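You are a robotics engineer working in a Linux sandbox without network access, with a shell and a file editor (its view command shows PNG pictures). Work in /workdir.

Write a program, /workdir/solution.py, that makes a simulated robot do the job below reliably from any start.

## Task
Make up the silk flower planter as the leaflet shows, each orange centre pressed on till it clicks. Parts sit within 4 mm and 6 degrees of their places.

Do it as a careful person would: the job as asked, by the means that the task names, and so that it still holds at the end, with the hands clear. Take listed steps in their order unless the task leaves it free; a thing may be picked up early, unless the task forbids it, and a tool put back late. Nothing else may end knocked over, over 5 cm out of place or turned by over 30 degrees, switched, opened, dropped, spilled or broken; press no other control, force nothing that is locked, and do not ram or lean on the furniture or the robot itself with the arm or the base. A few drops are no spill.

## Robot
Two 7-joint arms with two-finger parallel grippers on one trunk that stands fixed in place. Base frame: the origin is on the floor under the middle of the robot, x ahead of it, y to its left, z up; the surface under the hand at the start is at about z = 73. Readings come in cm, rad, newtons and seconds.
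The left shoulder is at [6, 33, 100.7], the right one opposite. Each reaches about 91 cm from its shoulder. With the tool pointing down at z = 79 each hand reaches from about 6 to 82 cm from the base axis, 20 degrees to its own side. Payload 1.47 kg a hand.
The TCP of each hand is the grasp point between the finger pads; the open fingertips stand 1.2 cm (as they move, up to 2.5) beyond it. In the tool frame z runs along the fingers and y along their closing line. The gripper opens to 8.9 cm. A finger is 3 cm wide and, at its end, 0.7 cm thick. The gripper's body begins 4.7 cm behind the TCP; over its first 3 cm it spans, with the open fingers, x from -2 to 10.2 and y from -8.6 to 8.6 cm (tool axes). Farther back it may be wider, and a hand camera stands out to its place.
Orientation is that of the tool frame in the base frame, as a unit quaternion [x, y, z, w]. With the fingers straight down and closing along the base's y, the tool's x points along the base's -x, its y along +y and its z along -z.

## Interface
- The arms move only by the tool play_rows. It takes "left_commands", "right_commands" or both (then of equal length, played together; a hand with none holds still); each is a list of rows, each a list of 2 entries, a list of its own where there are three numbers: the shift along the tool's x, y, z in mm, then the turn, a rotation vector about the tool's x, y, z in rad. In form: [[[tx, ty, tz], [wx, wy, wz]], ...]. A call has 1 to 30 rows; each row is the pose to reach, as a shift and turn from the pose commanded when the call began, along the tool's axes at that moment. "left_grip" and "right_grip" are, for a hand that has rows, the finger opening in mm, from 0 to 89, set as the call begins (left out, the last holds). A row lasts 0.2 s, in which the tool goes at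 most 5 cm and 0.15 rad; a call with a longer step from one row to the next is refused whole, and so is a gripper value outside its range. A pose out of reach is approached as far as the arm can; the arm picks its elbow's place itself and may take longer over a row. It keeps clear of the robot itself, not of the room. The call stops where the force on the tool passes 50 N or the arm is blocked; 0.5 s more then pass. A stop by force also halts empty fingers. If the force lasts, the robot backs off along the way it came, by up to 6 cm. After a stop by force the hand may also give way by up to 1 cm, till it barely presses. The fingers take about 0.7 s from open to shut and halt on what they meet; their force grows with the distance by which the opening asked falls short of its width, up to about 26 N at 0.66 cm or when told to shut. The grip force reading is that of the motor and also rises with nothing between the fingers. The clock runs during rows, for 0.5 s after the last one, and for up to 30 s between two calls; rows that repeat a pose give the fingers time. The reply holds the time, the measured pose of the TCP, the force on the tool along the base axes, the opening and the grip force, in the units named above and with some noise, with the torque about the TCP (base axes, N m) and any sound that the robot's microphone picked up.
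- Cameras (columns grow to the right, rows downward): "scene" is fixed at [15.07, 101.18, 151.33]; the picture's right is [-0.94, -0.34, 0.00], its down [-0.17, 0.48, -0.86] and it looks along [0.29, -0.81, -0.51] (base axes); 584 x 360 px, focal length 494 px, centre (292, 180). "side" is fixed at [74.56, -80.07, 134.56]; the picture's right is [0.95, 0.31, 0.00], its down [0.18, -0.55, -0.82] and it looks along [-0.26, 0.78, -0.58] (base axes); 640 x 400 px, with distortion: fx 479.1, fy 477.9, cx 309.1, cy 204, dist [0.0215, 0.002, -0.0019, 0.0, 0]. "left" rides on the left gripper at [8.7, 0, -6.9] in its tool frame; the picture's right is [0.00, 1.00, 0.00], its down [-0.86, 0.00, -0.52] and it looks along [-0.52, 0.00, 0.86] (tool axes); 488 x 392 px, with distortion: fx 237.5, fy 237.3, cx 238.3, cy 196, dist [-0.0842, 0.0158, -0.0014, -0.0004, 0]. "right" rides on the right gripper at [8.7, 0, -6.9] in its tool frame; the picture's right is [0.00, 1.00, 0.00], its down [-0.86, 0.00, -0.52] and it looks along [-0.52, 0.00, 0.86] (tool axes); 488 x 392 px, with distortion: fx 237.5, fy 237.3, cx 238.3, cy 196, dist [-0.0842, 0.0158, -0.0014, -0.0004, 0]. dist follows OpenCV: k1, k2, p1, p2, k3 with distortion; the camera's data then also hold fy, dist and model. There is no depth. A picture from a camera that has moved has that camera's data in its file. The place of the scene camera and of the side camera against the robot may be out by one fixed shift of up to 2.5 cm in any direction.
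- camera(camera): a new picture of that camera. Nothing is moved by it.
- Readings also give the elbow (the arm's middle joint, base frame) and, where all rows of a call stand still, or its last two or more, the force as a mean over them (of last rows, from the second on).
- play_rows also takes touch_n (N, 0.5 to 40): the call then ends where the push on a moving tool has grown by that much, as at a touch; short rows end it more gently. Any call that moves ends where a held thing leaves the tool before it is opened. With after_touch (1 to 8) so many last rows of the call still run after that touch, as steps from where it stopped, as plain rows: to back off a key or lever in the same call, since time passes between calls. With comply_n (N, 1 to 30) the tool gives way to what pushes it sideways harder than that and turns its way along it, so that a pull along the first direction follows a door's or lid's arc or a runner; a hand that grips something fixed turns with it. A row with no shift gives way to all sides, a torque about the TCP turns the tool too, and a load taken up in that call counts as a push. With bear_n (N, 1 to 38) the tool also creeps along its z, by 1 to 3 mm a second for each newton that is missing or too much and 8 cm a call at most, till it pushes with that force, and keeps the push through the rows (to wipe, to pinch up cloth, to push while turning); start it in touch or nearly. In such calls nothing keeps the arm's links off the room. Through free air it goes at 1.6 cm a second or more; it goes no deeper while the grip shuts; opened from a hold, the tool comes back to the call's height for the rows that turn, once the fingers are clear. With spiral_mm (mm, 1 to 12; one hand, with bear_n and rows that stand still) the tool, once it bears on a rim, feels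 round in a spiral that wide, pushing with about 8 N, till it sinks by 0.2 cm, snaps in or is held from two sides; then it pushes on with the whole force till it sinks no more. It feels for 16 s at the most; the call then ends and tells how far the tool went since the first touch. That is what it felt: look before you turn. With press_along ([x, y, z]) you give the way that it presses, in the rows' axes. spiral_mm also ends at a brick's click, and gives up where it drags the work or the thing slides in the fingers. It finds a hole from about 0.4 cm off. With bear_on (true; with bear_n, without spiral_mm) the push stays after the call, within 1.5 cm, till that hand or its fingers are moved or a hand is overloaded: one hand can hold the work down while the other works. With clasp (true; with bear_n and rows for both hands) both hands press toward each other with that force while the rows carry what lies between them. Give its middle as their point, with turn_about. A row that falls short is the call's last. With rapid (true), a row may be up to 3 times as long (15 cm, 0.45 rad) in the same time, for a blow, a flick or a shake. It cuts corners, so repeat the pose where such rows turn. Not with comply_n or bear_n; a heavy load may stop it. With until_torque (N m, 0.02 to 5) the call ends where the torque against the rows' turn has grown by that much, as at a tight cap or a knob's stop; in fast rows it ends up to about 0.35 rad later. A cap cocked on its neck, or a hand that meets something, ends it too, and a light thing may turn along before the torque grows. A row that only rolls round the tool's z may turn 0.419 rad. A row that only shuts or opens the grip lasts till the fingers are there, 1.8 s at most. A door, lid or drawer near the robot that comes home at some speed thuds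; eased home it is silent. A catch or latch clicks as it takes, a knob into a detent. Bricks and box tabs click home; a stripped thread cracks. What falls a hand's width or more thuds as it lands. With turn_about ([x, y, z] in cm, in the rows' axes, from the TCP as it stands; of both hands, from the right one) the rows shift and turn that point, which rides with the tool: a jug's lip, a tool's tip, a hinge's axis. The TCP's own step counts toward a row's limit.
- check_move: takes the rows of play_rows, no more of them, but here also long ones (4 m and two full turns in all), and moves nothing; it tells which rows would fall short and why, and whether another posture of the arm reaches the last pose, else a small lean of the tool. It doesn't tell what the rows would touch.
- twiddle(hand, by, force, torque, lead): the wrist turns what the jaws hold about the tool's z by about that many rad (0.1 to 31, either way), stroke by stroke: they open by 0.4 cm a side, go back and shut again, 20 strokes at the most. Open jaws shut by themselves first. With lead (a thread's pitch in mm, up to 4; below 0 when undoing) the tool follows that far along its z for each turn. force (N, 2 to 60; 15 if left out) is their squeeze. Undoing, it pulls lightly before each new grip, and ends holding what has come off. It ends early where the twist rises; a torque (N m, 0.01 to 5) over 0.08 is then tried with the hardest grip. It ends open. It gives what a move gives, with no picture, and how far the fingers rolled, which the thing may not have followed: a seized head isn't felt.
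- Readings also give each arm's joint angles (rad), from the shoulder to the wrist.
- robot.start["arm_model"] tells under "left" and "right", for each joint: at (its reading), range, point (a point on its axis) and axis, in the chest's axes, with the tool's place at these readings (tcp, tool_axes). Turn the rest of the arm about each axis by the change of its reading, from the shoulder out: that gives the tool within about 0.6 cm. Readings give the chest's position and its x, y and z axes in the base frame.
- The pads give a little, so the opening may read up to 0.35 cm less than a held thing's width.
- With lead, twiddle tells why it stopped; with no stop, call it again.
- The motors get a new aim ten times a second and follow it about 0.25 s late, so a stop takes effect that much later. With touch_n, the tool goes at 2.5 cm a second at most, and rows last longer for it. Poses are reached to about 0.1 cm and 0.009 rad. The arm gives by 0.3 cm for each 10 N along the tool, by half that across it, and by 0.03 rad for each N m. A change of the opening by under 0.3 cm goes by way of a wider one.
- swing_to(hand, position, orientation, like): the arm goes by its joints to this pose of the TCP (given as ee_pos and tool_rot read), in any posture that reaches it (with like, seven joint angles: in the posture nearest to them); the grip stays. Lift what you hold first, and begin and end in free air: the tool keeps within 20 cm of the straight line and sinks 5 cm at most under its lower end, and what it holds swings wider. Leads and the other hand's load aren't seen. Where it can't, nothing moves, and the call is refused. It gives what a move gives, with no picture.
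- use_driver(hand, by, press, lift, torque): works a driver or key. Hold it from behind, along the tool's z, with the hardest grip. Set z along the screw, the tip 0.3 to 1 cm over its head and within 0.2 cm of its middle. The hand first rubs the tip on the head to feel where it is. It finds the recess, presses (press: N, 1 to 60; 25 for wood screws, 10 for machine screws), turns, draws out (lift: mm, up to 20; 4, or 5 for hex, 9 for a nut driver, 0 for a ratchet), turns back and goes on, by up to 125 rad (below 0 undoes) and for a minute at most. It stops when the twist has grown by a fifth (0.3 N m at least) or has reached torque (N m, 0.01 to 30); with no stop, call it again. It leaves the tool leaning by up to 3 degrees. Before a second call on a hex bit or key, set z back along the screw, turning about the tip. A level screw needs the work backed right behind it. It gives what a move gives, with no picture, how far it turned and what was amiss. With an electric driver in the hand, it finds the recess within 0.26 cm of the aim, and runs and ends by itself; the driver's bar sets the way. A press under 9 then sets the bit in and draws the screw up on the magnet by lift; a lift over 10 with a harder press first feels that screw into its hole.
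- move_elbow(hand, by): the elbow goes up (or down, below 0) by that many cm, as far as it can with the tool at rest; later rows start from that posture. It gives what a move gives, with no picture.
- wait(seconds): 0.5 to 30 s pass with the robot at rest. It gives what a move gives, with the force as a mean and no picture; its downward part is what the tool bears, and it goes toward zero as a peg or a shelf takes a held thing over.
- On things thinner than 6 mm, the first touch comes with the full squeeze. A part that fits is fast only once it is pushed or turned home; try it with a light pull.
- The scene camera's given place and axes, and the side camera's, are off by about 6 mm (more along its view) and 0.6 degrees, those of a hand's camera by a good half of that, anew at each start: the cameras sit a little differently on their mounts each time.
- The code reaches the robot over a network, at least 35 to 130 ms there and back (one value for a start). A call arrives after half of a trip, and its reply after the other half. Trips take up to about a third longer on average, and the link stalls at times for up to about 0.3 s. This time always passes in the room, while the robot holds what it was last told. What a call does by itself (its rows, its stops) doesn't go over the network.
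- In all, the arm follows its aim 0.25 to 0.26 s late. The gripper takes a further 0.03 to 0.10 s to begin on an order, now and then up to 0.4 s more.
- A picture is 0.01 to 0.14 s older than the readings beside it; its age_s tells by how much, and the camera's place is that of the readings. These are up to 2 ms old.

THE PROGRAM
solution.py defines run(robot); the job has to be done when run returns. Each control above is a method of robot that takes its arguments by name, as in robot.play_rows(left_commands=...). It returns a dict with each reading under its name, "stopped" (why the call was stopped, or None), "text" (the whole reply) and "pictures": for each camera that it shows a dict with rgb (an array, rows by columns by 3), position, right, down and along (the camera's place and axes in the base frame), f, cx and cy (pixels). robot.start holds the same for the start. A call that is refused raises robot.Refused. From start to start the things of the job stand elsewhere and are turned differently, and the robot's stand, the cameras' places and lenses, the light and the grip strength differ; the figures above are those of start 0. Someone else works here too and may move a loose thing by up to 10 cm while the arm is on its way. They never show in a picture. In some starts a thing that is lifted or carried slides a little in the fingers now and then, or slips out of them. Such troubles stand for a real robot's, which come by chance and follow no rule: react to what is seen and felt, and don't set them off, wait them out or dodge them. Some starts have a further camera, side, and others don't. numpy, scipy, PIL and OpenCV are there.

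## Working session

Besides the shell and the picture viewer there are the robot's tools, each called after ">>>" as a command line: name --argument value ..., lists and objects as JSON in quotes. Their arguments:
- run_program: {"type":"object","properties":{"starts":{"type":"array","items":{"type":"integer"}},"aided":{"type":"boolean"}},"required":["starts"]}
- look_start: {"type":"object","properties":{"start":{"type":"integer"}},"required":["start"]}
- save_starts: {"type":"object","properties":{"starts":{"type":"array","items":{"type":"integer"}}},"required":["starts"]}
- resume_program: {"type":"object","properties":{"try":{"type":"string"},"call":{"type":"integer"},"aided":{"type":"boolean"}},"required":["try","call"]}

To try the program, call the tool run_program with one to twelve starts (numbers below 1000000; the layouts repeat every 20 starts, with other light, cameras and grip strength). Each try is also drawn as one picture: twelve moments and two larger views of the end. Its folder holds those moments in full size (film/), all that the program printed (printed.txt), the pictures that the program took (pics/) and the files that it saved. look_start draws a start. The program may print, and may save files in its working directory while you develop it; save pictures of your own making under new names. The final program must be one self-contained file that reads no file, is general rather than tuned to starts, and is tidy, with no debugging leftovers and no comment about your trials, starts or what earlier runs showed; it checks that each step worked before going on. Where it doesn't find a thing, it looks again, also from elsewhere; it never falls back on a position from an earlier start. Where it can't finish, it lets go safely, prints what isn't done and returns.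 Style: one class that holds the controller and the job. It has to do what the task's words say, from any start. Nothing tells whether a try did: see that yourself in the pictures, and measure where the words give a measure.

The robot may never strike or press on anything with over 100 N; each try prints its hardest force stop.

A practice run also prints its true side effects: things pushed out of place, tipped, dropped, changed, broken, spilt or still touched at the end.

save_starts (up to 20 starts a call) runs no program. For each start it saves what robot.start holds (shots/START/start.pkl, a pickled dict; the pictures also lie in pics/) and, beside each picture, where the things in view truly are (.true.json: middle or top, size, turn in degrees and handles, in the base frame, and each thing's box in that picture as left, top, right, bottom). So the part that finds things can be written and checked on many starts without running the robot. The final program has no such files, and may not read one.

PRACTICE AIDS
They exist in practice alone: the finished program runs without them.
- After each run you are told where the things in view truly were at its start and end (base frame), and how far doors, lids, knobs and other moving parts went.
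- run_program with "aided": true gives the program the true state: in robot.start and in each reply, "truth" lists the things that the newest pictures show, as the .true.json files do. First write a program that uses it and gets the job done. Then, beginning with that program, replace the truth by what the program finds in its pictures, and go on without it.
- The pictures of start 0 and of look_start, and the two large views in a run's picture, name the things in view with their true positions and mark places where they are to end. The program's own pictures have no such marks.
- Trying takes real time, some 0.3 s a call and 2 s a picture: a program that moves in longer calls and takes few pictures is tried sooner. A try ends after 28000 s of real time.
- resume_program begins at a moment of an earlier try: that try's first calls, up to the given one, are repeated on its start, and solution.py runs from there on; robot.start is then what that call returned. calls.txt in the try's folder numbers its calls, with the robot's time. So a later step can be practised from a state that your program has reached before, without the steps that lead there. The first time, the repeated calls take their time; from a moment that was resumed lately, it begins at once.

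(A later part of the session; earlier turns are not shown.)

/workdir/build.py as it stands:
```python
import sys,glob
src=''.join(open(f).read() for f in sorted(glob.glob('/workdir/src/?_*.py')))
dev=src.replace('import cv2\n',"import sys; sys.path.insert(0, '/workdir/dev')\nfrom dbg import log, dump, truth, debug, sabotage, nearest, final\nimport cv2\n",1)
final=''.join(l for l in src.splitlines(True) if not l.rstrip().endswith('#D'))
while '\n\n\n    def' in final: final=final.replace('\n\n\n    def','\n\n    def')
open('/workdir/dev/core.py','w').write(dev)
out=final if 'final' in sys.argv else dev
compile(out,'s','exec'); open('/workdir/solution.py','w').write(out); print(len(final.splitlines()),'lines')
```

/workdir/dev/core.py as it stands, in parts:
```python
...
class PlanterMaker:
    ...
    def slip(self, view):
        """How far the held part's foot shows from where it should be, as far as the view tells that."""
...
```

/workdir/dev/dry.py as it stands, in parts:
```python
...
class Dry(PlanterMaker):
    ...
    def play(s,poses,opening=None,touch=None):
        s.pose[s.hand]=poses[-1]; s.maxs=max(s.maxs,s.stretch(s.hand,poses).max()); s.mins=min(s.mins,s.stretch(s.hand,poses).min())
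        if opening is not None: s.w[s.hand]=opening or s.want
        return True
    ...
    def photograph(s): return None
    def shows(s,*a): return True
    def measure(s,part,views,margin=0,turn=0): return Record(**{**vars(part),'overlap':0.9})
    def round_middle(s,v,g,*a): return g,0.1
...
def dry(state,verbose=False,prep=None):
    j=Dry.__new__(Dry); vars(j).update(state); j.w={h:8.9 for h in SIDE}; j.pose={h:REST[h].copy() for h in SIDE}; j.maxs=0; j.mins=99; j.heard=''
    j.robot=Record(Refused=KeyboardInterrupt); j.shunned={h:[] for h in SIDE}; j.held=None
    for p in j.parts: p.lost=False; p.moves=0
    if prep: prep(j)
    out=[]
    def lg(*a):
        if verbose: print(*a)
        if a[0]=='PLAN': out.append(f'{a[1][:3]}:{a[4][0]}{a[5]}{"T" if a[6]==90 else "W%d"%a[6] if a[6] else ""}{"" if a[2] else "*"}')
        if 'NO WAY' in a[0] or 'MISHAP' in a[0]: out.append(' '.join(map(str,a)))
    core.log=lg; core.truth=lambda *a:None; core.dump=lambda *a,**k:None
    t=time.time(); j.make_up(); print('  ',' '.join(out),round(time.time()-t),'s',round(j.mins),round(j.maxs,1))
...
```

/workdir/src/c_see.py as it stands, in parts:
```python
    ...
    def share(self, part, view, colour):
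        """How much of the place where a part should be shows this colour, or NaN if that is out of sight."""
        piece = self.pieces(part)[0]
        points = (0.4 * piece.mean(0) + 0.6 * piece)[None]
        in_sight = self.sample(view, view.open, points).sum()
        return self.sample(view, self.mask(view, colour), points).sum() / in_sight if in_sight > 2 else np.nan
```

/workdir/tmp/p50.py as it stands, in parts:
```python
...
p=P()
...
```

```bash
cd /workdir && cat src/g_hand.py src/h_job.py
```

```text
    # ---------------------------------------------------------------- handling

    def foot(self):
        """Where the held part's foot is."""
        at, axes = self.tool(self.hand)
        return at + axes @ self.held.foot

    def load(self):
        """Points that fill the held part's room, in the tool's frame."""
        bulk = KINDS[self.held.part.kind].bulk
        return self.held.foot + np.vstack(np.linspace(bulk, bulk.mean(0), 4)) @ self.held.axes.T

    def lose(self, part, reason):
        part.lost, part.hole = True, None
        raise RuntimeError(f"the {part.colour} {part.kind} {reason}")

    def check_hold(self):
        """Makes sure that what the hand took is still in its fingers."""
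        if self.held and self.opening() < 0.65 * self.held.shut + 0.35 * self.held.width:
            part = self.held.part
            part.at, self.held = self.foot(), None
            self.lose(part, "slipped out of the fingers")

    def shifted(self):
        """Whether the fingers' opening tells that the held part has turned in them."""
        self.check_hold()
        return abs(self.opening() - self.held.width) > (0.45 if self.held.part.kind in HUBS else 0.13)

    def inspect(self, part, grip, yaw):
        """Looks at a standing part from near by and notes just where it is."""
        form = KINDS[part.kind]
        tall = part.kind == "stem"
        views = self.look(part.at + form.level * UP, yaw + 45 * SIDE[self.hand] * tall, 24, 17 + 4 * tall,
                          self.terrain(), max(grip.opening, 5.0), grip.pitch)
        if views:
            seen = self.measure(part, views)
            log('  inspect', part.kind, (seen.at - part.at).round(2), round(wrapped(bearing(seen.axes[:, 0]) - bearing(part.axes[:, 0])), 1), round(seen.overlap, 2))  #D
            if seen.overlap < (0.4 if part.moves > 3 or tall else 0.6):
                part.moves += 1
                self.lose(part, "is not where it was")
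            part.at, part.axes = seen.at, seen.axes

    def pick(self, part, grip):
        """Takes a part up."""
        self.use(grip.hand)
        terrain = self.surroundings(part)
        if self.standing(part):
            self.inspect(part, grip, self.grasp(part, grip, terrain)[1][3])
        cost, pose = self.grasp(part, grip, terrain)
        if not np.isfinite(cost):
            raise RuntimeError(f"there is no room for the fingers at the {part.kind}")
        log('  grasp', pose.round(1), round(cost, 1))  #D
        top = np.vstack(self.pieces(part, whole=True))[:, 2].max()
        above = raised(pose, max(top + 1.0 - pose[2] + fingertip(grip.width), 1.5))
        self.travel(above, grip.opening, [pose])
        self.settle(above)
        view = self.photograph()
        log('  last look', round(self.share(part, view, part.colour), 2), round(self.share(part, view, "table"), 2))  #D
        if self.share(part, view, "table") > 0.5 + self.share(part, view, part.colour):
            self.lose(part, "is not where it was")
        there = self.slide(pose, 0.35, touch=4)
        if not there and self.tool(self.hand)[0][2] < pose[2] + 0.1:
            there, pose = True, raised(pose, 0.1)
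        if there:
            self.settle(pose)
            there = self.set_fingers(grip.shut)
        empty = self.opening() < grip.shut + 0.15
        if not there or empty or abs(self.opening() - grip.width) > 0.42:
            log('  BAD GRASP', there, self.opening())  #D
            if not there or not empty:
                self.shunned[self.hand].append(pose)
            self.set_fingers(grip.opening)
            self.slide(above)
            self.lose(part, "could not be gripped")
        at, axes = self.tool(self.hand)
        foot = (part.at - at) @ axes * [1, 0, 1] + [0, GRIP_SHIFT, 0]
        axes = tool_axes(pose[3:]).T @ part.axes
        form = KINDS[part.kind]
        low = min(([x, 0, fingertip(grip.width)] - foot) @ axes[:, 2] for x in (-1.5, 1.5))
        self.held = Record(part=part, hand=self.hand, foot=foot, axes=axes, pitch=upright_pitch(axes[:, 2]),
                           turn=grip.turn * (not grip.wing), width=self.opening(), opening=grip.opening, shut=grip.shut,
                           sure=self.standing(part), drop=max(form.drop, PLANTER_TOP + 0.5 - form.seat - low))
        self.slide(raised(pose, 3.0), 0.8)
        self.check_hold()

    def let_go(self, hole=None, wider=0.8):
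        """Opens the fingers and lifts them clear of the part."""
        held = self.held
        part, form = held.part, KINDS[held.part.kind]
        at, axes = self.tool(self.hand)
        top = max((at + self.load() @ axes.T)[:, 2].max(), self.entry(part.kind) if hole else 0)
        part.at = np.r_[self.foot()[:2], self.table + (form.seat if hole else 0)]
        part.axes, part.hole, part.hemmed = spin(self.pose[self.hand][3] + held.turn), hole, False
        self.held = None
        self.set_fingers(min(held.width + wider, FULL_OPENING))
        self.slide(raised(self.pose[self.hand], max(top + 1.2 + fingertip(held.width) - at[2], 2.0)), 1.0)

    def release_pitch(self):
        """The pitch at which to put the held part down: upright if the hand can lean so far.

        Else a flat part is tipped far enough to fall on to its foot, and a tall one is laid on its side.
        """
        pitch = self.held.pitch
        utmost = np.clip(pitch, *RELEASE_PITCHES)
        if utmost == pitch or self.held.part.kind in HUBS:
            return utmost
        return np.clip(pitch - 90 * np.sign(pitch), min(FALLEN_PITCHES), max(FALLEN_PITCHES))

    def resting_pose(self, pitch, rise):
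        """A pose that has the held part over a roomy spot near the planter, best where both hands can take it again."""
        held = self.held
        part, load = held.part, self.load()
        body = load @ tool_axes([0, pitch, 0]).T
        base = np.r_[(body.max(0) + body.min(0))[:2] / 2, body[:, 2].min()]
        hold = Record(pitch=pitch, foot=base @ tool_axes([0, pitch, 0]))
        level = [np.zeros(MAP_SHAPE)] * 2
        rise += max(self.shortfall(level, self.poses_for(hold, np.zeros(3))[:1], held.opening, 0)[0], 0) + 0.1
        terrain = self.terrain(extra=self.flowers())
        room = ndimage.distance_transform_edt(self.bare & (terrain[0] <= self.table + 0.01)) * MAP_CELL
        spots = np.array([(x, y, self.table) for x in np.arange(27, 64, 1.5) for y in np.arange(-39, 40, 1.5)])
        spots = spots[room[cells(spots)] > min(np.linalg.norm((body - base)[:, :2], axis=1).max(), 4.3) + 0.5]
        spots = spots[np.linalg.norm(spots - part.at, axis=1) > 4]
        worth = np.minimum(room[cells(spots)], 7.0 if pitch == held.pitch else 10.0)
        worth -= 0.1 * np.linalg.norm(spots[:, :2] - [self.planter.at[0] - 16, 0], axis=1)
        lying = pitch != held.pitch and part.kind not in HUBS
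        grips = [grip for grip in self.grips(part.kind) if not grip.pitch and (lying or not grip.turn)]
        options = []
        for index in np.argsort(-worth)[:400:2]:
            poses = self.poses_for(hold, spots[index] + rise * UP)
            cost, pose = self.best_pose(self.hand, poses, terrain, (held.width, held.opening), 3.5, load=load)
            if np.isfinite(cost) and len(options) < 60:
                axes = tool_axes(pose[3:])
                there = Record(kind=part.kind, hole=None, hemmed=False, at=pose[:3] + axes @ held.foot if lying else spots[index],
                               axes=axes @ held.axes if lying else spin(pose[3] + held.turn))
                again = [min(self.grasp(there, grip, terrain)[0], 20 if lying else 6) for grip in grips]
                options.append((cost - worth[index] + (min(again) if lying else sum(again)), pose))
        return min(options, key=lambda option: option[0])[1] if options else None

    def set_down(self):
        """Puts the held part on the table, as upright as the hand can turn it."""
        held = self.held
        pitch = self.release_pitch()
        for rise in (0, 1.5, 3.0):
            pose = self.resting_pose(pitch, rise)
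            if pose is not None:
                break
        else:
            raise RuntimeError(f"there is no room to set the {held.part.kind} down")
        log('  set down', pose.round(1), 'part pitch', round(held.pitch), 'rise', round(rise, 1))  #D
        self.travel(raised(pose, 1.2), then=[pose])
        self.slide(raised(pose, -0.4), 0.1, touch=2.5)
        self.check_hold()
        self.let_go(wider=0.8 if pitch == held.pitch else 2.5)
        held.part.moves += 1
        held.part.lost = not held.sure or rise > 0

    def feel_in(self, pose, target):
        """Lowers the held part to the pose, or so far in that it will sink home by itself. Returns whether it did.

        Each touch short of that tells where the opening is not, and on a hole's chamfer, how far off it is.
        """
        kind = self.held.part.kind
        form = KINDS[kind]
        rest = self.table + form.seat + self.held.drop
        grid = np.stack(np.meshgrid(*[np.arange(-0.7, 0.71, 0.025)] * 2, indexing="ij"), -1)
        prior = np.exp(-np.linalg.norm(grid @ spin(pose[3])[:2, :2] / [0.15, 0.1], axis=-1))
        catch = 0.08 if kind in PICKS else 0.14
        level, shoulder, misses = self.entry(kind), self.table + STEM_SHOULDER, []
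        threaded = shoulder - 0.6 if kind == "leaf" else level - (1.3 if kind in PICKS else 0.6)
        self.heard = ""
        for _ in range(18 if kind in (*PICKS, "leaf") else 10):
            belief = prior.copy()
            if misses:
                off = np.array([np.linalg.norm(grid - miss[:2], axis=-1) for miss in misses])
                belief *= np.prod(1 - 0.9 * np.exp(-(off / catch) ** 4), axis=0)
                if kind in PICKS:
                    rims = np.array(misses)[:, 2, None, None] + np.maximum(0.35 - off, 0)
                    belief *= np.prod(0.05 + np.exp(-0.5 * ((rims - rims.mean(0)) / 0.06) ** 2), axis=0)
            shift = grid[np.unravel_index(ndimage.gaussian_filter(belief, 0.7 * catch / 0.025).argmax(), belief.shape)]
            trial = pose + np.r_[shift, 0, 0, 0, 0]
            self.settle(raised(trial, level - rest + 0.45))
            if kind == "leaf" and level == self.entry(kind) and self.slide(raised(trial, shoulder - rest + 0.45), 0.15, touch=2.5):
                level, catch, misses = shoulder, 0.1, []
                self.settle(raised(trial, level - rest + 0.45))
            if not self.reading["stopped"]:
                self.slide(raised(trial, -0.3 * (not self.held.drop)), 0.12, touch=5 if kind in PICKS else 2.5)
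            foot = self.foot()
            log('  probe', shift.round(2), 'foot', (foot - target)[:2].round(2), 'over seat', round(foot[2] - rest, 2), 'over entry', round(foot[2] - self.entry(kind), 2), self.heard)  #D
            if kind == "centre" and foot[2] < level - 0.25 and self.press_home(trial):
                return True
            self.check_hold()
            if kind != "centre" and foot[2] < threaded:
                return True
            if foot[2] < level - 0.8:
                catch, level, misses = 0.08, foot[2], []
            misses.append(np.r_[(foot - target)[:2], foot[2]])
            self.slide(raised(self.pose[self.hand], 0.5))
            if self.shifted():
                break
        self.slide(raised(trial, self.entry(kind) - rest + 1.5), 0.5)
        self.check_hold()
        return False

    def press_home(self, pose):
        """Presses the held centre down, harder each time and at last with a higher grip. Returns whether it clicked."""
        for force in (12, 17, 22, 22):
            if "snap" in self.heard:
                break
            self.slide(raised(pose, -0.9), 0.06, touch=force)
            log('  push', force, round(self.foot()[2] - self.table - KINDS["centre"].seat, 2), self.heard)  #D
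            if "snap" not in self.heard:
                self.slide(raised(pose, 0.05))
                if force > 20 and self.foot()[2] < self.entry("centre"):
                    self.set_fingers(self.held.width + 0.6)
                    self.slide(raised(pose, 0.2))
                    self.set_fingers(self.held.shut)
        return "snap" in self.heard

    def follow_planter(self):
        """Looks whether the planter still stands where it did, and if not, takes up its new place."""
        terrain = self.terrain(extra=[self.planter.at + revolved((16, 0), (16, 17))])
        top = self.planter.at + PLANTER_TOP * UP
        views = [view for yaw in (0, 60) for view in self.look(top, yaw * SIDE[self.hand], 24, 36, terrain, None)]
        for at, across in self.mossy(views):
            turn = wrapped(across - self.planter.yaw, 180)
            if 1.5 < np.linalg.norm(at - self.planter.at) + abs(turn) / 5 < 25:
                log('  PLANTER MOVED', (at - self.planter.at).round(1), round(turn, 1))  #D
                for part in self.parts:
                    if part.hole:
                        part.at, part.axes = at + spin(turn) @ (part.at - self.planter.at), spin(turn) @ part.axes
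                self.planter = Record(at=at, yaw=self.planter.yaw + turn)
                return

    def slip(self, view):
        """How far the held part's foot shows from where it should be, as far as the view tells that."""
        kind, foot, axes = self.held.part.kind, self.foot(), self.tool(self.hand)[1]
        if kind in PICKS:
            across = np.linspace(-1.1, 1.1, 89)
            points = foot + np.linspace(0.4, 1.4, 11)[:, None, None] * UP + across[:, None] * axes[:, 1]
            stick = self.sample(view, self.mask(view, "green"), points).mean(0)
            return 0.85 * axes[:, 1] * (across @ stick / stick.sum() if 0.28 < stick.mean() < 0.46 else 0)
        if kind not in HUBS:
            return np.zeros(3)
        guess = foot + HUBS[kind][0] * UP
        middle, unround = self.round_middle(view, guess, *HUBS[kind][1:], 0.3)
        if kind == "leaf":
            ahead = heading(self.pose[self.hand][3])
            return 0.8 * ahead * ((middle - guess) @ ahead) * (unround < 0.55)
        return (middle - guess) * (unround < 0.3)

    def install(self, holes, doubting=True):
        """Puts the held part in the one of these holes that it reaches best, or leaves it in the hand."""
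        held = self.held
        kind, form = held.part.kind, KINDS[held.part.kind]
        settings = [(*self.setting(kind, held, hole, self.terrain(self.built(hole))), hole) for hole in holes]
        cost, pose, hole = min(settings, key=lambda setting: setting[0])
        if not np.isfinite(cost) or abs(held.pitch) > 70:
            return
        log('  setting', hole, pose.round(1), round(cost, 1))  #D
        self.travel(raised(pose, self.hover(kind) - self.table - form.seat - held.drop), then=[pose])
        if self.shifted():
            raise RuntimeError(f"the {kind} has shifted in the fingers")
        view = self.photograph()
        dump('hover', part=held.part, job=self)  #D
        if kind in PICKS:
            target, unround = self.round_middle(view, self.hole(hole), 0.6, 1.15, 0.45)
            log('  ring', (target - self.hole(hole)).round(2), round(unround, 2))  #D
            if unround > 0.3 and doubting:
                log('  DOUBT')  #D
                self.follow_planter()
                return self.install(holes, False)
            target = self.hole(hole) if unround > 0.3 else target
        else:
            target = min(self.built(hole), key=lambda part: part.at[2]).at
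        slip = self.slip(view)
        log('  slip', (slip @ spin(pose[3])).round(2), 'w', self.opening())  #D
        held.foot = held.foot + slip @ self.tool(self.hand)[1]
        pose[:3] += (target - self.hole(hole)) * [1, 1, 0] - slip
        if not self.feel_in(pose, target):
            held.sure = False
            raise RuntimeError(f"the {kind} would not go into its place")
        self.let_go(hole)
        held.part.at[:2], held.part.moves = target[:2], 0
        self.shunned = {hand: [] for hand in SIDE}
        truth(self, hole)  #D
        dump('after', part=held.part, job=self)  #D

    def straighten(self, part, error):
        """Turns a leaf pair or the bow into line with the planter by pushing on its wings with the open fingers."""
        away = wrapped(self.planter.yaw, 180)
        level, half_width = WING_EDGES[part.kind]
        opening, back = (5.2, 2.6) if abs(error) < 25 else (3.4, 4.2)
        edge = part.at + level * UP - (half_width + back) * heading(away)
        poses = []
        for pitch in (45, -45, 52, -52, 38, -38):
            angles = (away + 180 * (pitch < 0), pitch, 0)
            end = [np.sign(pitch) * 1.5 - 0.6 / np.sin(np.radians(pitch)), 0, fingertip(opening)]
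            poses.append(np.r_[edge - tool_axes(angles) @ end, angles])
        terrain = self.terrain([part])
        ways = [(*self.best_pose(hand, poses, terrain, (opening,), 3.0, np.arange(6) // 2 + 0.5 * (hand != self.hand)), hand)
                for hand in SIDE]
        cost, start, hand = min(ways, key=lambda way: way[0])
        part.moves += 1 if np.isfinite(cost) else 4
        log('  STRAIGHTEN', part.kind, part.hole, round(error, 1), hand, start, round(cost, 1))  #D
        if not np.isfinite(cost):
            return
        self.use(hand)
        forward, sideways = np.r_[heading(away), 0, 0, 0], np.r_[heading(away + 90), 0, 0, 0]
        self.travel(raised(start, 1.5), opening, [start])
        self.slide(start, 0.4, touch=2.5)
        if abs(error) < 55:
            self.settle(start + 0.3 * forward)
            self.slide(start + (back + 0.12) * forward, 0.12, touch=2.5)
        elif self.slide(start + (back - 1.4) * forward, 0.2, touch=2.5):
            self.slide(start + (back - 1.4) * forward - 4.5 * np.sign(error) * sideways, 0.2, touch=2.5)
        self.slide(self.pose[hand] - back * forward, 0.5)
        self.slide(raised(self.pose[hand], 2.0))

    # ---------------------------------------------------------------- the job

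    def open_holes(self, kind):
        """The holes that still lack a part of this kind."""
        return [hole for hole in (["bow"] if kind == "bow" else FLOWERS) if all(part.kind != kind for part in self.built(hole))]

    def fetch(self, kind):
        """Brings one part of a kind to its place, or does what has to come before that."""
        holes = self.open_holes(kind)
        plan = self.plan_rescue(kind, holes) or kind in ("bow", "stem", "leaf") and self.plan_clearing() or self.plan_next(kind, holes)
        log('PLAN', plan.part.kind, plan.holes, plan.part.at.round(1), plan.grip.hand, plan.grip.pitch, plan.grip.turn)  #D
        self.pick(plan.part, plan.grip)
        if plan.holes:
            self.install(plan.holes)

    def review(self, kind):
        """Looks the planter over after a step and straightens one thing that has turned. Returns whether all was well."""
        views = self.look(self.planter.at + 8 * UP, wrapped(self.planter.yaw, 180), 20 if kind in ("bow", "stem", "leaf") else 38,
                          27, self.terrain())
        for part in self.parts * len(views):
            if part.hole and part.kind == kind != "centre" and part.moves < 2 and self.share(part, views[0], part.colour) < 0.3:
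                part.moves += 1
                self.lose(part, "is not in its place")
            if part.hole and part.kind in LENGTHS:
                seen = max((self.measure(part, views, 1.5, turn) for turn in (0, 45, 90, 135)), key=lambda seen: seen.overlap)
                error = wrapped(bearing(seen.axes[:, 0]) - self.planter.yaw - 90, 180)
                log('  review', part.kind, part.hole, round(error, 1), round(seen.overlap, 2), 'TRUE', nearest(self, part))  #D
                if seen.overlap > 0.5:
                    part.axes = seen.axes
                    if abs(error) > (3.3 if part.kind == "leaf" else 4) and part.moves < 4:
                        self.straighten(part, error)
                        return False
        return True

    def do_step(self, kind):
        """Puts all parts of a kind in their places, and goes on from each mishap till one keeps coming back."""
        mishaps = Counter()
        for _ in range(80):
            lost = [part for part in self.parts if part.lost]
            try:
                if self.held:
                    self.set_down()
                elif lost:
                    self.locate(lost[0])
                elif self.open_holes(kind):
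                    self.fetch(kind)
                elif self.review(kind):
                    return
            except (RuntimeError, self.robot.Refused) as mishap:
                log('MISHAP', mishap)  #D
                mishaps[str(mishap)] += 3 if "is lost" in str(mishap) else 1
                if mishaps[str(mishap)] > 5:
                    raise RuntimeError(mishap) from None
        raise RuntimeError(f"the {kind} step did not come to an end")

    def leave(self):
        """Puts down what the hand may still hold and takes the hand clear."""
        if self.held:
            try:
                self.set_down()
            except RuntimeError:
                self.slide(raised(self.pose[self.hand], self.table - self.foot()[2]), 0.3, touch=3)
                self.let_go()
        self.park()

    def make_up(self):
        steps = list(KINDS)
        try:
            self.survey()
            dump('survey', job=self)  #D
            while steps:
                self.do_step(steps[0])
                steps.pop(0)
            print("The planter is made up.")
        except (RuntimeError, self.robot.Refused) as trouble:
            print(f"Stopped because {trouble}. Steps not done: {', '.join(steps)}.")
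        final(self)  #D
        try:
            self.leave()
        except (RuntimeError, self.robot.Refused) as trouble:
            print(f"The hand could not be parked: {trouble}.")


def run(robot):
    robot = debug(robot)  #D
    PlanterMaker(robot).make_up()
```

```bash
cd /workdir && export OMP_NUM_THREADS=1 OPENBLAS_NUM_THREADS=1 && python - <<'E'
s=open('dev/dry.py').read()
s=s.replace("if opening is not None: s.w[s.hand]=opening or s.want","if opening is not None: s.w[s.hand]=s.want if opening<getattr(s,'want',0) else opening")
s=s.replace("    def shows(s,*a): return True\n","    def share(s,*a): return 0.5\n    def slip(s,*a): return np.zeros(3)\n")
s=s.replace("p.lost=False; p.moves=0","p.lost=False; p.moves=0; p.hemmed=False")
open('dev/dry.py','w').write(s)
E
python build.py; python dev/lint.py; ls runs | tail -30; cat dev/off.py; cat dev/dbg.py
```

```text
1570 lines
undefined self. set() unused methods set()
undefined names set() unused set()
long lines []
018_start526
018_start542
018_start561
018_start574
018_start592
019_start0
020_start609
020_start630
020_start653
020_start667
020_start681
020_start700
020_start723
020_start744
020_start768
020_start796
020_start817
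020_start838
021_start1007
021_start1029
021_start842
021_start865
021_start886
021_start911
021_start932
021_start954
021_start975
021_start999
022_start1029
023_start1029
import sys; sys.path.insert(0,'/workdir/dev')
from pic import *
from core import *
import core,time
np.set_printoptions(suppress=True,precision=2,linewidth=200)
class Run:
    def __init__(s,name):
        s.dir=R(name); s.L=load(s.dir); s.cams=[]; last=next(r for n,nm,kw,r in s.L if 'left_ee_pos' in r)
        for n,nm,kw,r in s.L:
            if 'left_ee_pos' in r: last=r
            if nm=='camera': s.cams.append((kw['camera'],{**last,**r}))
        s.D=[]
        try:
            with open(s.dir+'/dump.pkl','rb') as f:
                while True: s.D.append(pickle.load(f))
        except (EOFError,FileNotFoundError): pass
    def job(s,i=None):
        j=PlanterMaker(Record(start=s.cams[0][1]))
        if i is not None:
            vars(j).update(s.D[0][3]); vars(j).update(s.D[i][3])
            for p in j.parts: vars(p).setdefault('lost',False); vars(p).setdefault('moves',0); vars(p).setdefault('hemmed',False)
            j.stains=j.stains or {c:np.zeros(MAP_SHAPE,bool) for c in COLOURS}
        return j
    def view(s,j,k):
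        h,r=s.cams[k]; keep=j.hand,j.reading; j.hand=h; j.reading=r; j.robot=Record(camera=lambda camera:r); v=j.photograph(); j.hand,j.reading=keep; v.rgb=np.exp(v.log)-6; return v
import pickle, copy, numpy as np
from rec import Rec
np.set_printoptions(suppress=True, linewidth=200)
R=None; D=None
def debug(robot):
    global R,D
    R=Rec(robot); D=open('dump.pkl','wb'); return R
def log(*a):
    if R: R.log(*a)
    else: print(*a)
def dump(tag,job=None,**kw):
    if not R: return
    st={k:v for k,v in vars(job).items() if k not in ('robot','clutter','bare','reading','stains') or (tag in('survey','examine') and k in('clutter','bare','stains'))}
    st['reading']={k:v for k,v in job.reading.items() if k!='pictures'}
    pickle.dump((tag,R.n,R.npic,st,kw),D); D.flush()
def truth(job,hole):
    T=R.last_truth
    if not T: return
    h=job.hole(hole)
    log('  TRUE',[(t['name'].replace('flower ','')[:10],np.round(np.array(t['centre'][:2])-h[:2],1).tolist(),round(t['foot_top_z'][0]-73,1),t['yaw'],t['tilt']) for t in T if np.linalg.norm(np.array(t['centre'][:2])-h[:2])<3 and 'planter' not in t['name']])
def nearest(job,part):
    T=(R and R.last_truth) or []; key={'large':'large '+part.colour,'small':'small '+part.colour}.get(part.kind,part.kind)
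    T=[t for t in T if key in t['name']]
    if not T: return None
    c=part.at+part.axes[:,2]*(6.5 if part.kind=='stem' else 0.6)
    t=min(T,key=lambda t:np.linalg.norm(np.array(t['centre'][:2])-c[:2]))
    yaw=round((t['yaw']-job.planter.yaw)%180-90,1)
    return (np.round(np.array(t['centre'][:2])-c[:2],1).tolist(),round(t['foot_top_z'][0]-73,1),'yaw',yaw,'tilt',t['tilt'])
import os,json
def sabotage(job,poses):
    """practice only: lets go of the held part on the way, to exercise the recovery"""
    cfg=json.load(open('/workdir/dev/cfg.json'))
    if not R or not job.held or not job.held.sure or len(poses)<6: return poses
    if 'rng_' not in R.__dict__:
        R.__dict__['rng_']=np.random.default_rng(int(1000*abs(job.planter.at[0]))); R.__dict__['drops_']=[]
    rng=R.__dict__['rng_']; done=R.__dict__['drops_']; kind=job.held.part.kind
    if done.count(kind)>=cfg.get('each',1) or rng.random()>cfg['p'].get(kind,0): return poses
    done.append(kind); k=int(rng.integers(max(len(poses)//4,1),len(poses))); job.play(poses[:k])
    pose=poses[k-1].copy(); tilt=pose+np.r_[0,0,0,0,rng.choice([-1,1])*rng.uniform(*cfg['tilt']),rng.normal(0,6)]
    tilt[2]+=max(job.shortfall(job.terrain(),np.linspace(pose,tilt,6),job.held.opening,2,job.held.foot[None]).max()+1,0)
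    f0=job.foot()
    if job.within_reach(job.hand,tilt[None])[0]: job.slide(pose*[1,1,0,1,1,1]+tilt*[0,0,1,0,0,0]); job.slide(tilt)
    log('SABOTAGE',kind,((job.foot()-job.planter.at)@__import__('core').spin(job.planter.yaw)).round(1),round(tilt[4]-pose[4]))
    job.set_fingers(min(job.held.width+1.5,8.9)); job.slide(job.pose[job.hand]+np.r_[0,0,3,0,0,0]); job.set_fingers(job.held.shut); job.check_hold()
    return job.steps([poses[-1]],3)
def final(job):
    T=(R and R.last_truth) or []
    P=[t for t in T if 'planter' in t['name']]
    if not P or job.planter is None: return
    Z={'stem':81.0,'leaf':80.8,'calyx':84.6,'large':86.1,'small':86.9}; out=[]; n=0
    for h in ('pink','yellow','purple','bow'):
        at=job.hole(h)
        for t in T:
            if t is P[0] or np.linalg.norm(np.array(t['centre'][:2])-at[:2])>1.5: continue
            k=[k for k in Z if k in t['name']]; n+=1; bad=[]
            if k and abs(t['centre'][2]-Z[k[0]])>0.15: bad.append(f"z{t['centre'][2]}")
            if t['tilt']>3: bad.append(f"tilt{t['tilt']}")
            if not k or k[0]=='leaf': bad.append(f"yaw{(t['yaw']-P[0]['yaw']+90)%180-90:.0f}")
            if k and k[0] in('large','small') and h not in t['name']: bad.append('COLOUR')
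            if bad: out.append(h[:3]+' '+(k[0] if k else t['name'])+' '+' '.join(bad))
    log('FINAL',n,'parts;',', '.join(out))
```

```bash
cd /workdir && export OMP_NUM_THREADS=1 OPENBLAS_NUM_THREADS=1 && (timeout 560 python dev/dry.py '02[01]' 0 > tmp/d0.txt 2>&1 & timeout 560 python dev/dry.py '02[01]' 1 > tmp/d1.txt 2>&1; wait); cat tmp/d0.txt tmp/d1.txt | cut -c1-400
```

```text
020_start609 The planter is made up.
   bow:r0 ste:r8 ste:r8 ste:l0 lea:r0 lea:l24T* lea:r0 lea:l-38W38* lea:l0 cal:r0 cal:l0 cal:l0 lar:r8 lar:r-8 lar:r0 sma:r0 sma:r0 sma:r0 cen:l0 cen:r0 cen:r0 115 s 25 62.5
020_start653 The planter is made up.
   bow:l24T ste:l-8 ste:l8 ste:l0 lea:l0 lea:l0 lea:l31 cal:l0 cal:r0 cal:l8 lar:r0 lar:l0 lar:l0 sma:r-16 sma:l0 sma:l0 cen:l0 cen:l0 cen:l8 56 s 21 55.9
020_start681 The planter is made up.
   cen:r16* bow:r0 ste:r24 ste:l16 ste:l8 lea:l-16 lea:l0* lea:r0 lea:l-16* lea:r0 cal:l8 cal:r0 cal:l24 lar:r-16 lar:r16 lar:r0 sma:r16 sma:r0 sma:r0 cen:l8 cen:r0 cen:r0 84 s 32 63.6
020_start723 The planter is made up.
   cal:l0* bow:l8 ste:l16 ste:l16 ste:l0 lea:l0 lea:l0 lea:l16 cal:l0 cal:l0 cal:l0 lar:l-8 lar:r0 lar:r0 sma:l0 sma:l0 sma:l0 cen:l0 cen:l0 cen:r0 68 s 24 60.4
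020_start768 The planter is made up.
   bow:r8 ste:r8 ste:r16 ste:l8 lea:r0 lea:r0 lea:l0 cal:r0 cal:r0 cal:r0 lar:r8 lar:r0 lar:r0 sma:r0 sma:r0 sma:r0 cen:r0 cen:r0 cen:r0 62 s 28 63.9
020_start817 The planter is made up.
   cal:l0* bow:l0 ste:l8 ste:l8 ste:l0 lea:l0 lea:l0 lea:l0 cal:l0 cal:l0 cal:l0 lar:r0 lar:r0 lar:r0 sma:r8 sma:r0 sma:r0 cen:l0 cen:r0 cen:r0 72 s 23 62.8
021_start1007 The planter is made up.
   bow:l0 ste:l16 ste:l8 ste:l0 lea:l0 lea:l-31 lea:l16T* lea:r0 cal:l0 cal:r0 cal:l16 lar:r-16 lar:r0 lar:r0 sma:r0 sma:l0 sma:r0 cen:l0 cen:r0 cen:r16 76 s 28 64.0
020_start630 The planter is made up.
   bow:r0 ste:r8 ste:r8 ste:r8 lea:r0 lea:r0 MISHAP the green leaf could not be taken to its place lea:l0T* lea:l0 cal:r0 cal:r0 cal:r0 lar:r24 lar:r0 lar:r0 sma:r-16 sma:r0 sma:r0 cen:r0 cen:r0 cen:r0 108 s 24 64.3
020_start667 The planter is made up.
   bow:l0 ste:l16 ste:l8 ste:l0 lea:l0 lea:l-31 lea:l16T* lea:r0 cal:l0 cal:r0 cal:l16 lar:r-16 lar:r0 lar:r0 sma:r8 sma:l0 sma:r0 cen:l0 cen:r0 cen:r16 72 s 28 64.0
020_start700 The planter is made up.
   lar:r8* sma:r0* bow:r0 ste:r16 ste:r24 ste:l16 lea:r0 lea:r0 lea:l0 cal:r0 cal:r0 cal:l24 lar:r0 lar:r0 lar:r0 sma:r0 sma:r0 sma:r0 cen:r0 cen:r0 cen:r0 77 s 29 64.2
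020_start744 The planter is made up.
   bow:r0 ste:l16 ste:l8 ste:l0 lea:l-16 lea:l0 lea:l0* lea:r0 cal:l8 cal:l16 cal:l0 lar:r24 lar:l16 lar:r0 sma:r16 sma:r0 sma:l0 cen:l8 cen:r0 cen:l0 59 s 23 62.9
020_start796 The planter is made up.
   bow:l0 ste:l8 ste:l8 ste:l0 lea:l0 lea:l-16 lea:l0 cal:r0 cal:l0 cal:l8 lar:r-16 lar:r0 lar:r0 sma:r24 sma:r16 sma:r0 cen:l0 cen:r0 cen:r0 65 s 28 62.3
020_start838 The planter is made up.
   bow:r0 ste:r8 ste:r16 ste:r-16 lea:r0 lea:r-31 lea:l0T* lea:l0 cal:r0 cal:r0 cal:l-31 lar:r0 lar:r0 lar:r0 sma:l0 sma:r0 sma:r0 cen:l0 cen:r0 cen:r0 71 s 23 63.5
021_start1029 The planter is made up.
   bow:r0 ste:r8 ste:l8 ste:l8 lea:r0 lea:l24T* lea:r0 lea:l-45W38* lea:l0 cal:r0 cal:l0 cal:l0 lar:r8 lar:r-8 lar:r0 sma:r0 sma:r0 sma:r0 cen:l0 cen:r0 cen:r0 98 s 25 62.5
```

```bash
cd /workdir && grep -E "PLAN|MISHAP" runs/020_start630/log.txt | cut -c1-150 | head -14; cat tmp/t41.py; diff tmp/src_v5/e_plan.py src/e_plan.py
```

```text
PLAN bow ['bow'] [45.6  4.  73.1] right 0 0
PLAN stem ['pink'] [57.4  9.1 73.6] right 8 0
PLAN stem ['yellow'] [61.2  9.1 73.6] right 8 0
PLAN stem ['purple'] [65.   9.1 73.6] right 8 0
PLAN leaf ['yellow'] [46.4 18.1 73.1] right 0 0
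PLAN leaf ['purple'] [56.  16.6 73.1] right 0 0
MISHAP the green leaf could not be taken to its place
PLAN leaf [] [76.4 20.3 73.1] left 16 90
PLAN leaf ['pink'] [37.4  1.5 73.1] left 0 0
PLAN calyx ['purple'] [37.8 18.1 73.1] right 0 0
PLAN calyx ['pink'] [39.  10.4 73.1] right 0 0
PLAN calyx ['yellow'] [ 48.9 -17.2  73.1] right 0 0
PLAN large ['yellow'] [ 80.6 -33.2  73.1] right 24 0
PLAN large ['pink'] [ 64.7 -29.2  73.1] right 0 0
import sys; sys.path.insert(0,'/workdir/dev')
from off import *
for nm in sys.argv[1:]:
  r=Run(nm)
  for i,(tag,call,npic,st,kw) in enumerate(r.D):
    if tag!='examine' or kw['n']<2: continue
    j=r.job(i); part=kw['part']; close=[r.view(j,k) for k in range(npic-kw['n'],npic)]
    t0=time.time(); f=j.recognise(part,kw['blob'],close); print(nm,npic,part.kind,f.at,'axis',f.axes[:,2],'yaw',round(bearing(f.axes[:,0])),f.hole,round(f.overlap,2),round(time.time()-t0,1),'s')
47c47
<     def best_pose(self, hand, poses, terrain, openings, lift, costs=0.0):
---
>     def best_pose(self, hand, poses, terrain, openings, lift, costs=0.0, load=None):
57c57
<             tight = np.max([self.shortfall(terrain, poses, opening, room) for opening in openings], axis=0) > 0
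---
>             tight = np.max([self.shortfall(terrain, poses, opening, room, load) for opening in openings], axis=0) > 0
65,66c65,67
<         A leaf pair can also be taken by its nearer wing, even askew, but only to be set down elsewhere.
<         Each grip tells where the foot lies in the tool's frame, and the part's yaw against the hand's.
---
>         A leaf pair can also be taken gently by its nearer wing, even askew, but only to be set down elsewhere.
>         Each grip tells where the foot lies in the tool's frame, the part's yaw against the hand's, and how far
>         the fingers shut: no farther than the squeeze needs, so that they meet nothing else if the part is gone.
80c81
<             holds += [Record(pitch=pitch * end, turn=turn, width=2.4, opening=3.4 + abs(turn) / 50, wing=3.0 * end,
---
>             holds += [Record(pitch=pitch * end, turn=turn, width=2.4, opening=3.4 + abs(turn) / 50, wing=2.7 * end,
83a85
>             hold.shut = hold.width - 0.25 if hold.wing else max(hold.width - 1.1, 0.0)
126c128,129
<         """The best pose for taking a part with this grip, as (cost, pose)."""
---
>         """The best pose for taking a part with this grip, as (cost, pose). A hemmed-in part is also tried as if fallen."""
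>         choices = []
128,132c131,132
<             poses = self.poses_for(grip, part.at, bearing(part.axes[:, 0]) if part.kind in LENGTHS else None)
<             costs = grip.cost
<         elif grip.pitch:
<             return np.inf, None
<         else:
---
>             choices.append((self.poses_for(grip, part.at, bearing(part.axes[:, 0]) if part.kind in LENGTHS else None), grip.cost))
>         if not grip.pitch and (part.hemmed or not choices):
134c134,136
<         return self.best_pose(grip.hand, poses, terrain, (grip.width, grip.opening), 3.5, costs)
---
>             choices.append((poses, costs + 10 * len(choices)))
>         return min((self.best_pose(grip.hand, poses, terrain, (grip.width, grip.opening), 3.5, costs) for poses, costs in choices),
>                    key=lambda way: way[0], default=(np.inf, None))
177c179
<         """A plan for a part that has fallen: a pick goes straight to its hole, and any other is stood up first."""
---
>         """A plan for a fallen or hemmed-in part: a pick goes straight to its hole, and any other is stood in the open first."""
179c181
<             if not self.standing(part):
---
>             if part.hemmed or not self.standing(part):
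219a222
>         loose[0].hemmed = True
226,229c229
<         load = None
<         if self.held:
<             bulk = KINDS[self.held.part.kind].bulk
<             load = self.held.foot + np.vstack(np.linspace(bulk, bulk.mean(0), 4)) @ self.held.axes.T
---
>         load = self.load() if self.held else None
```

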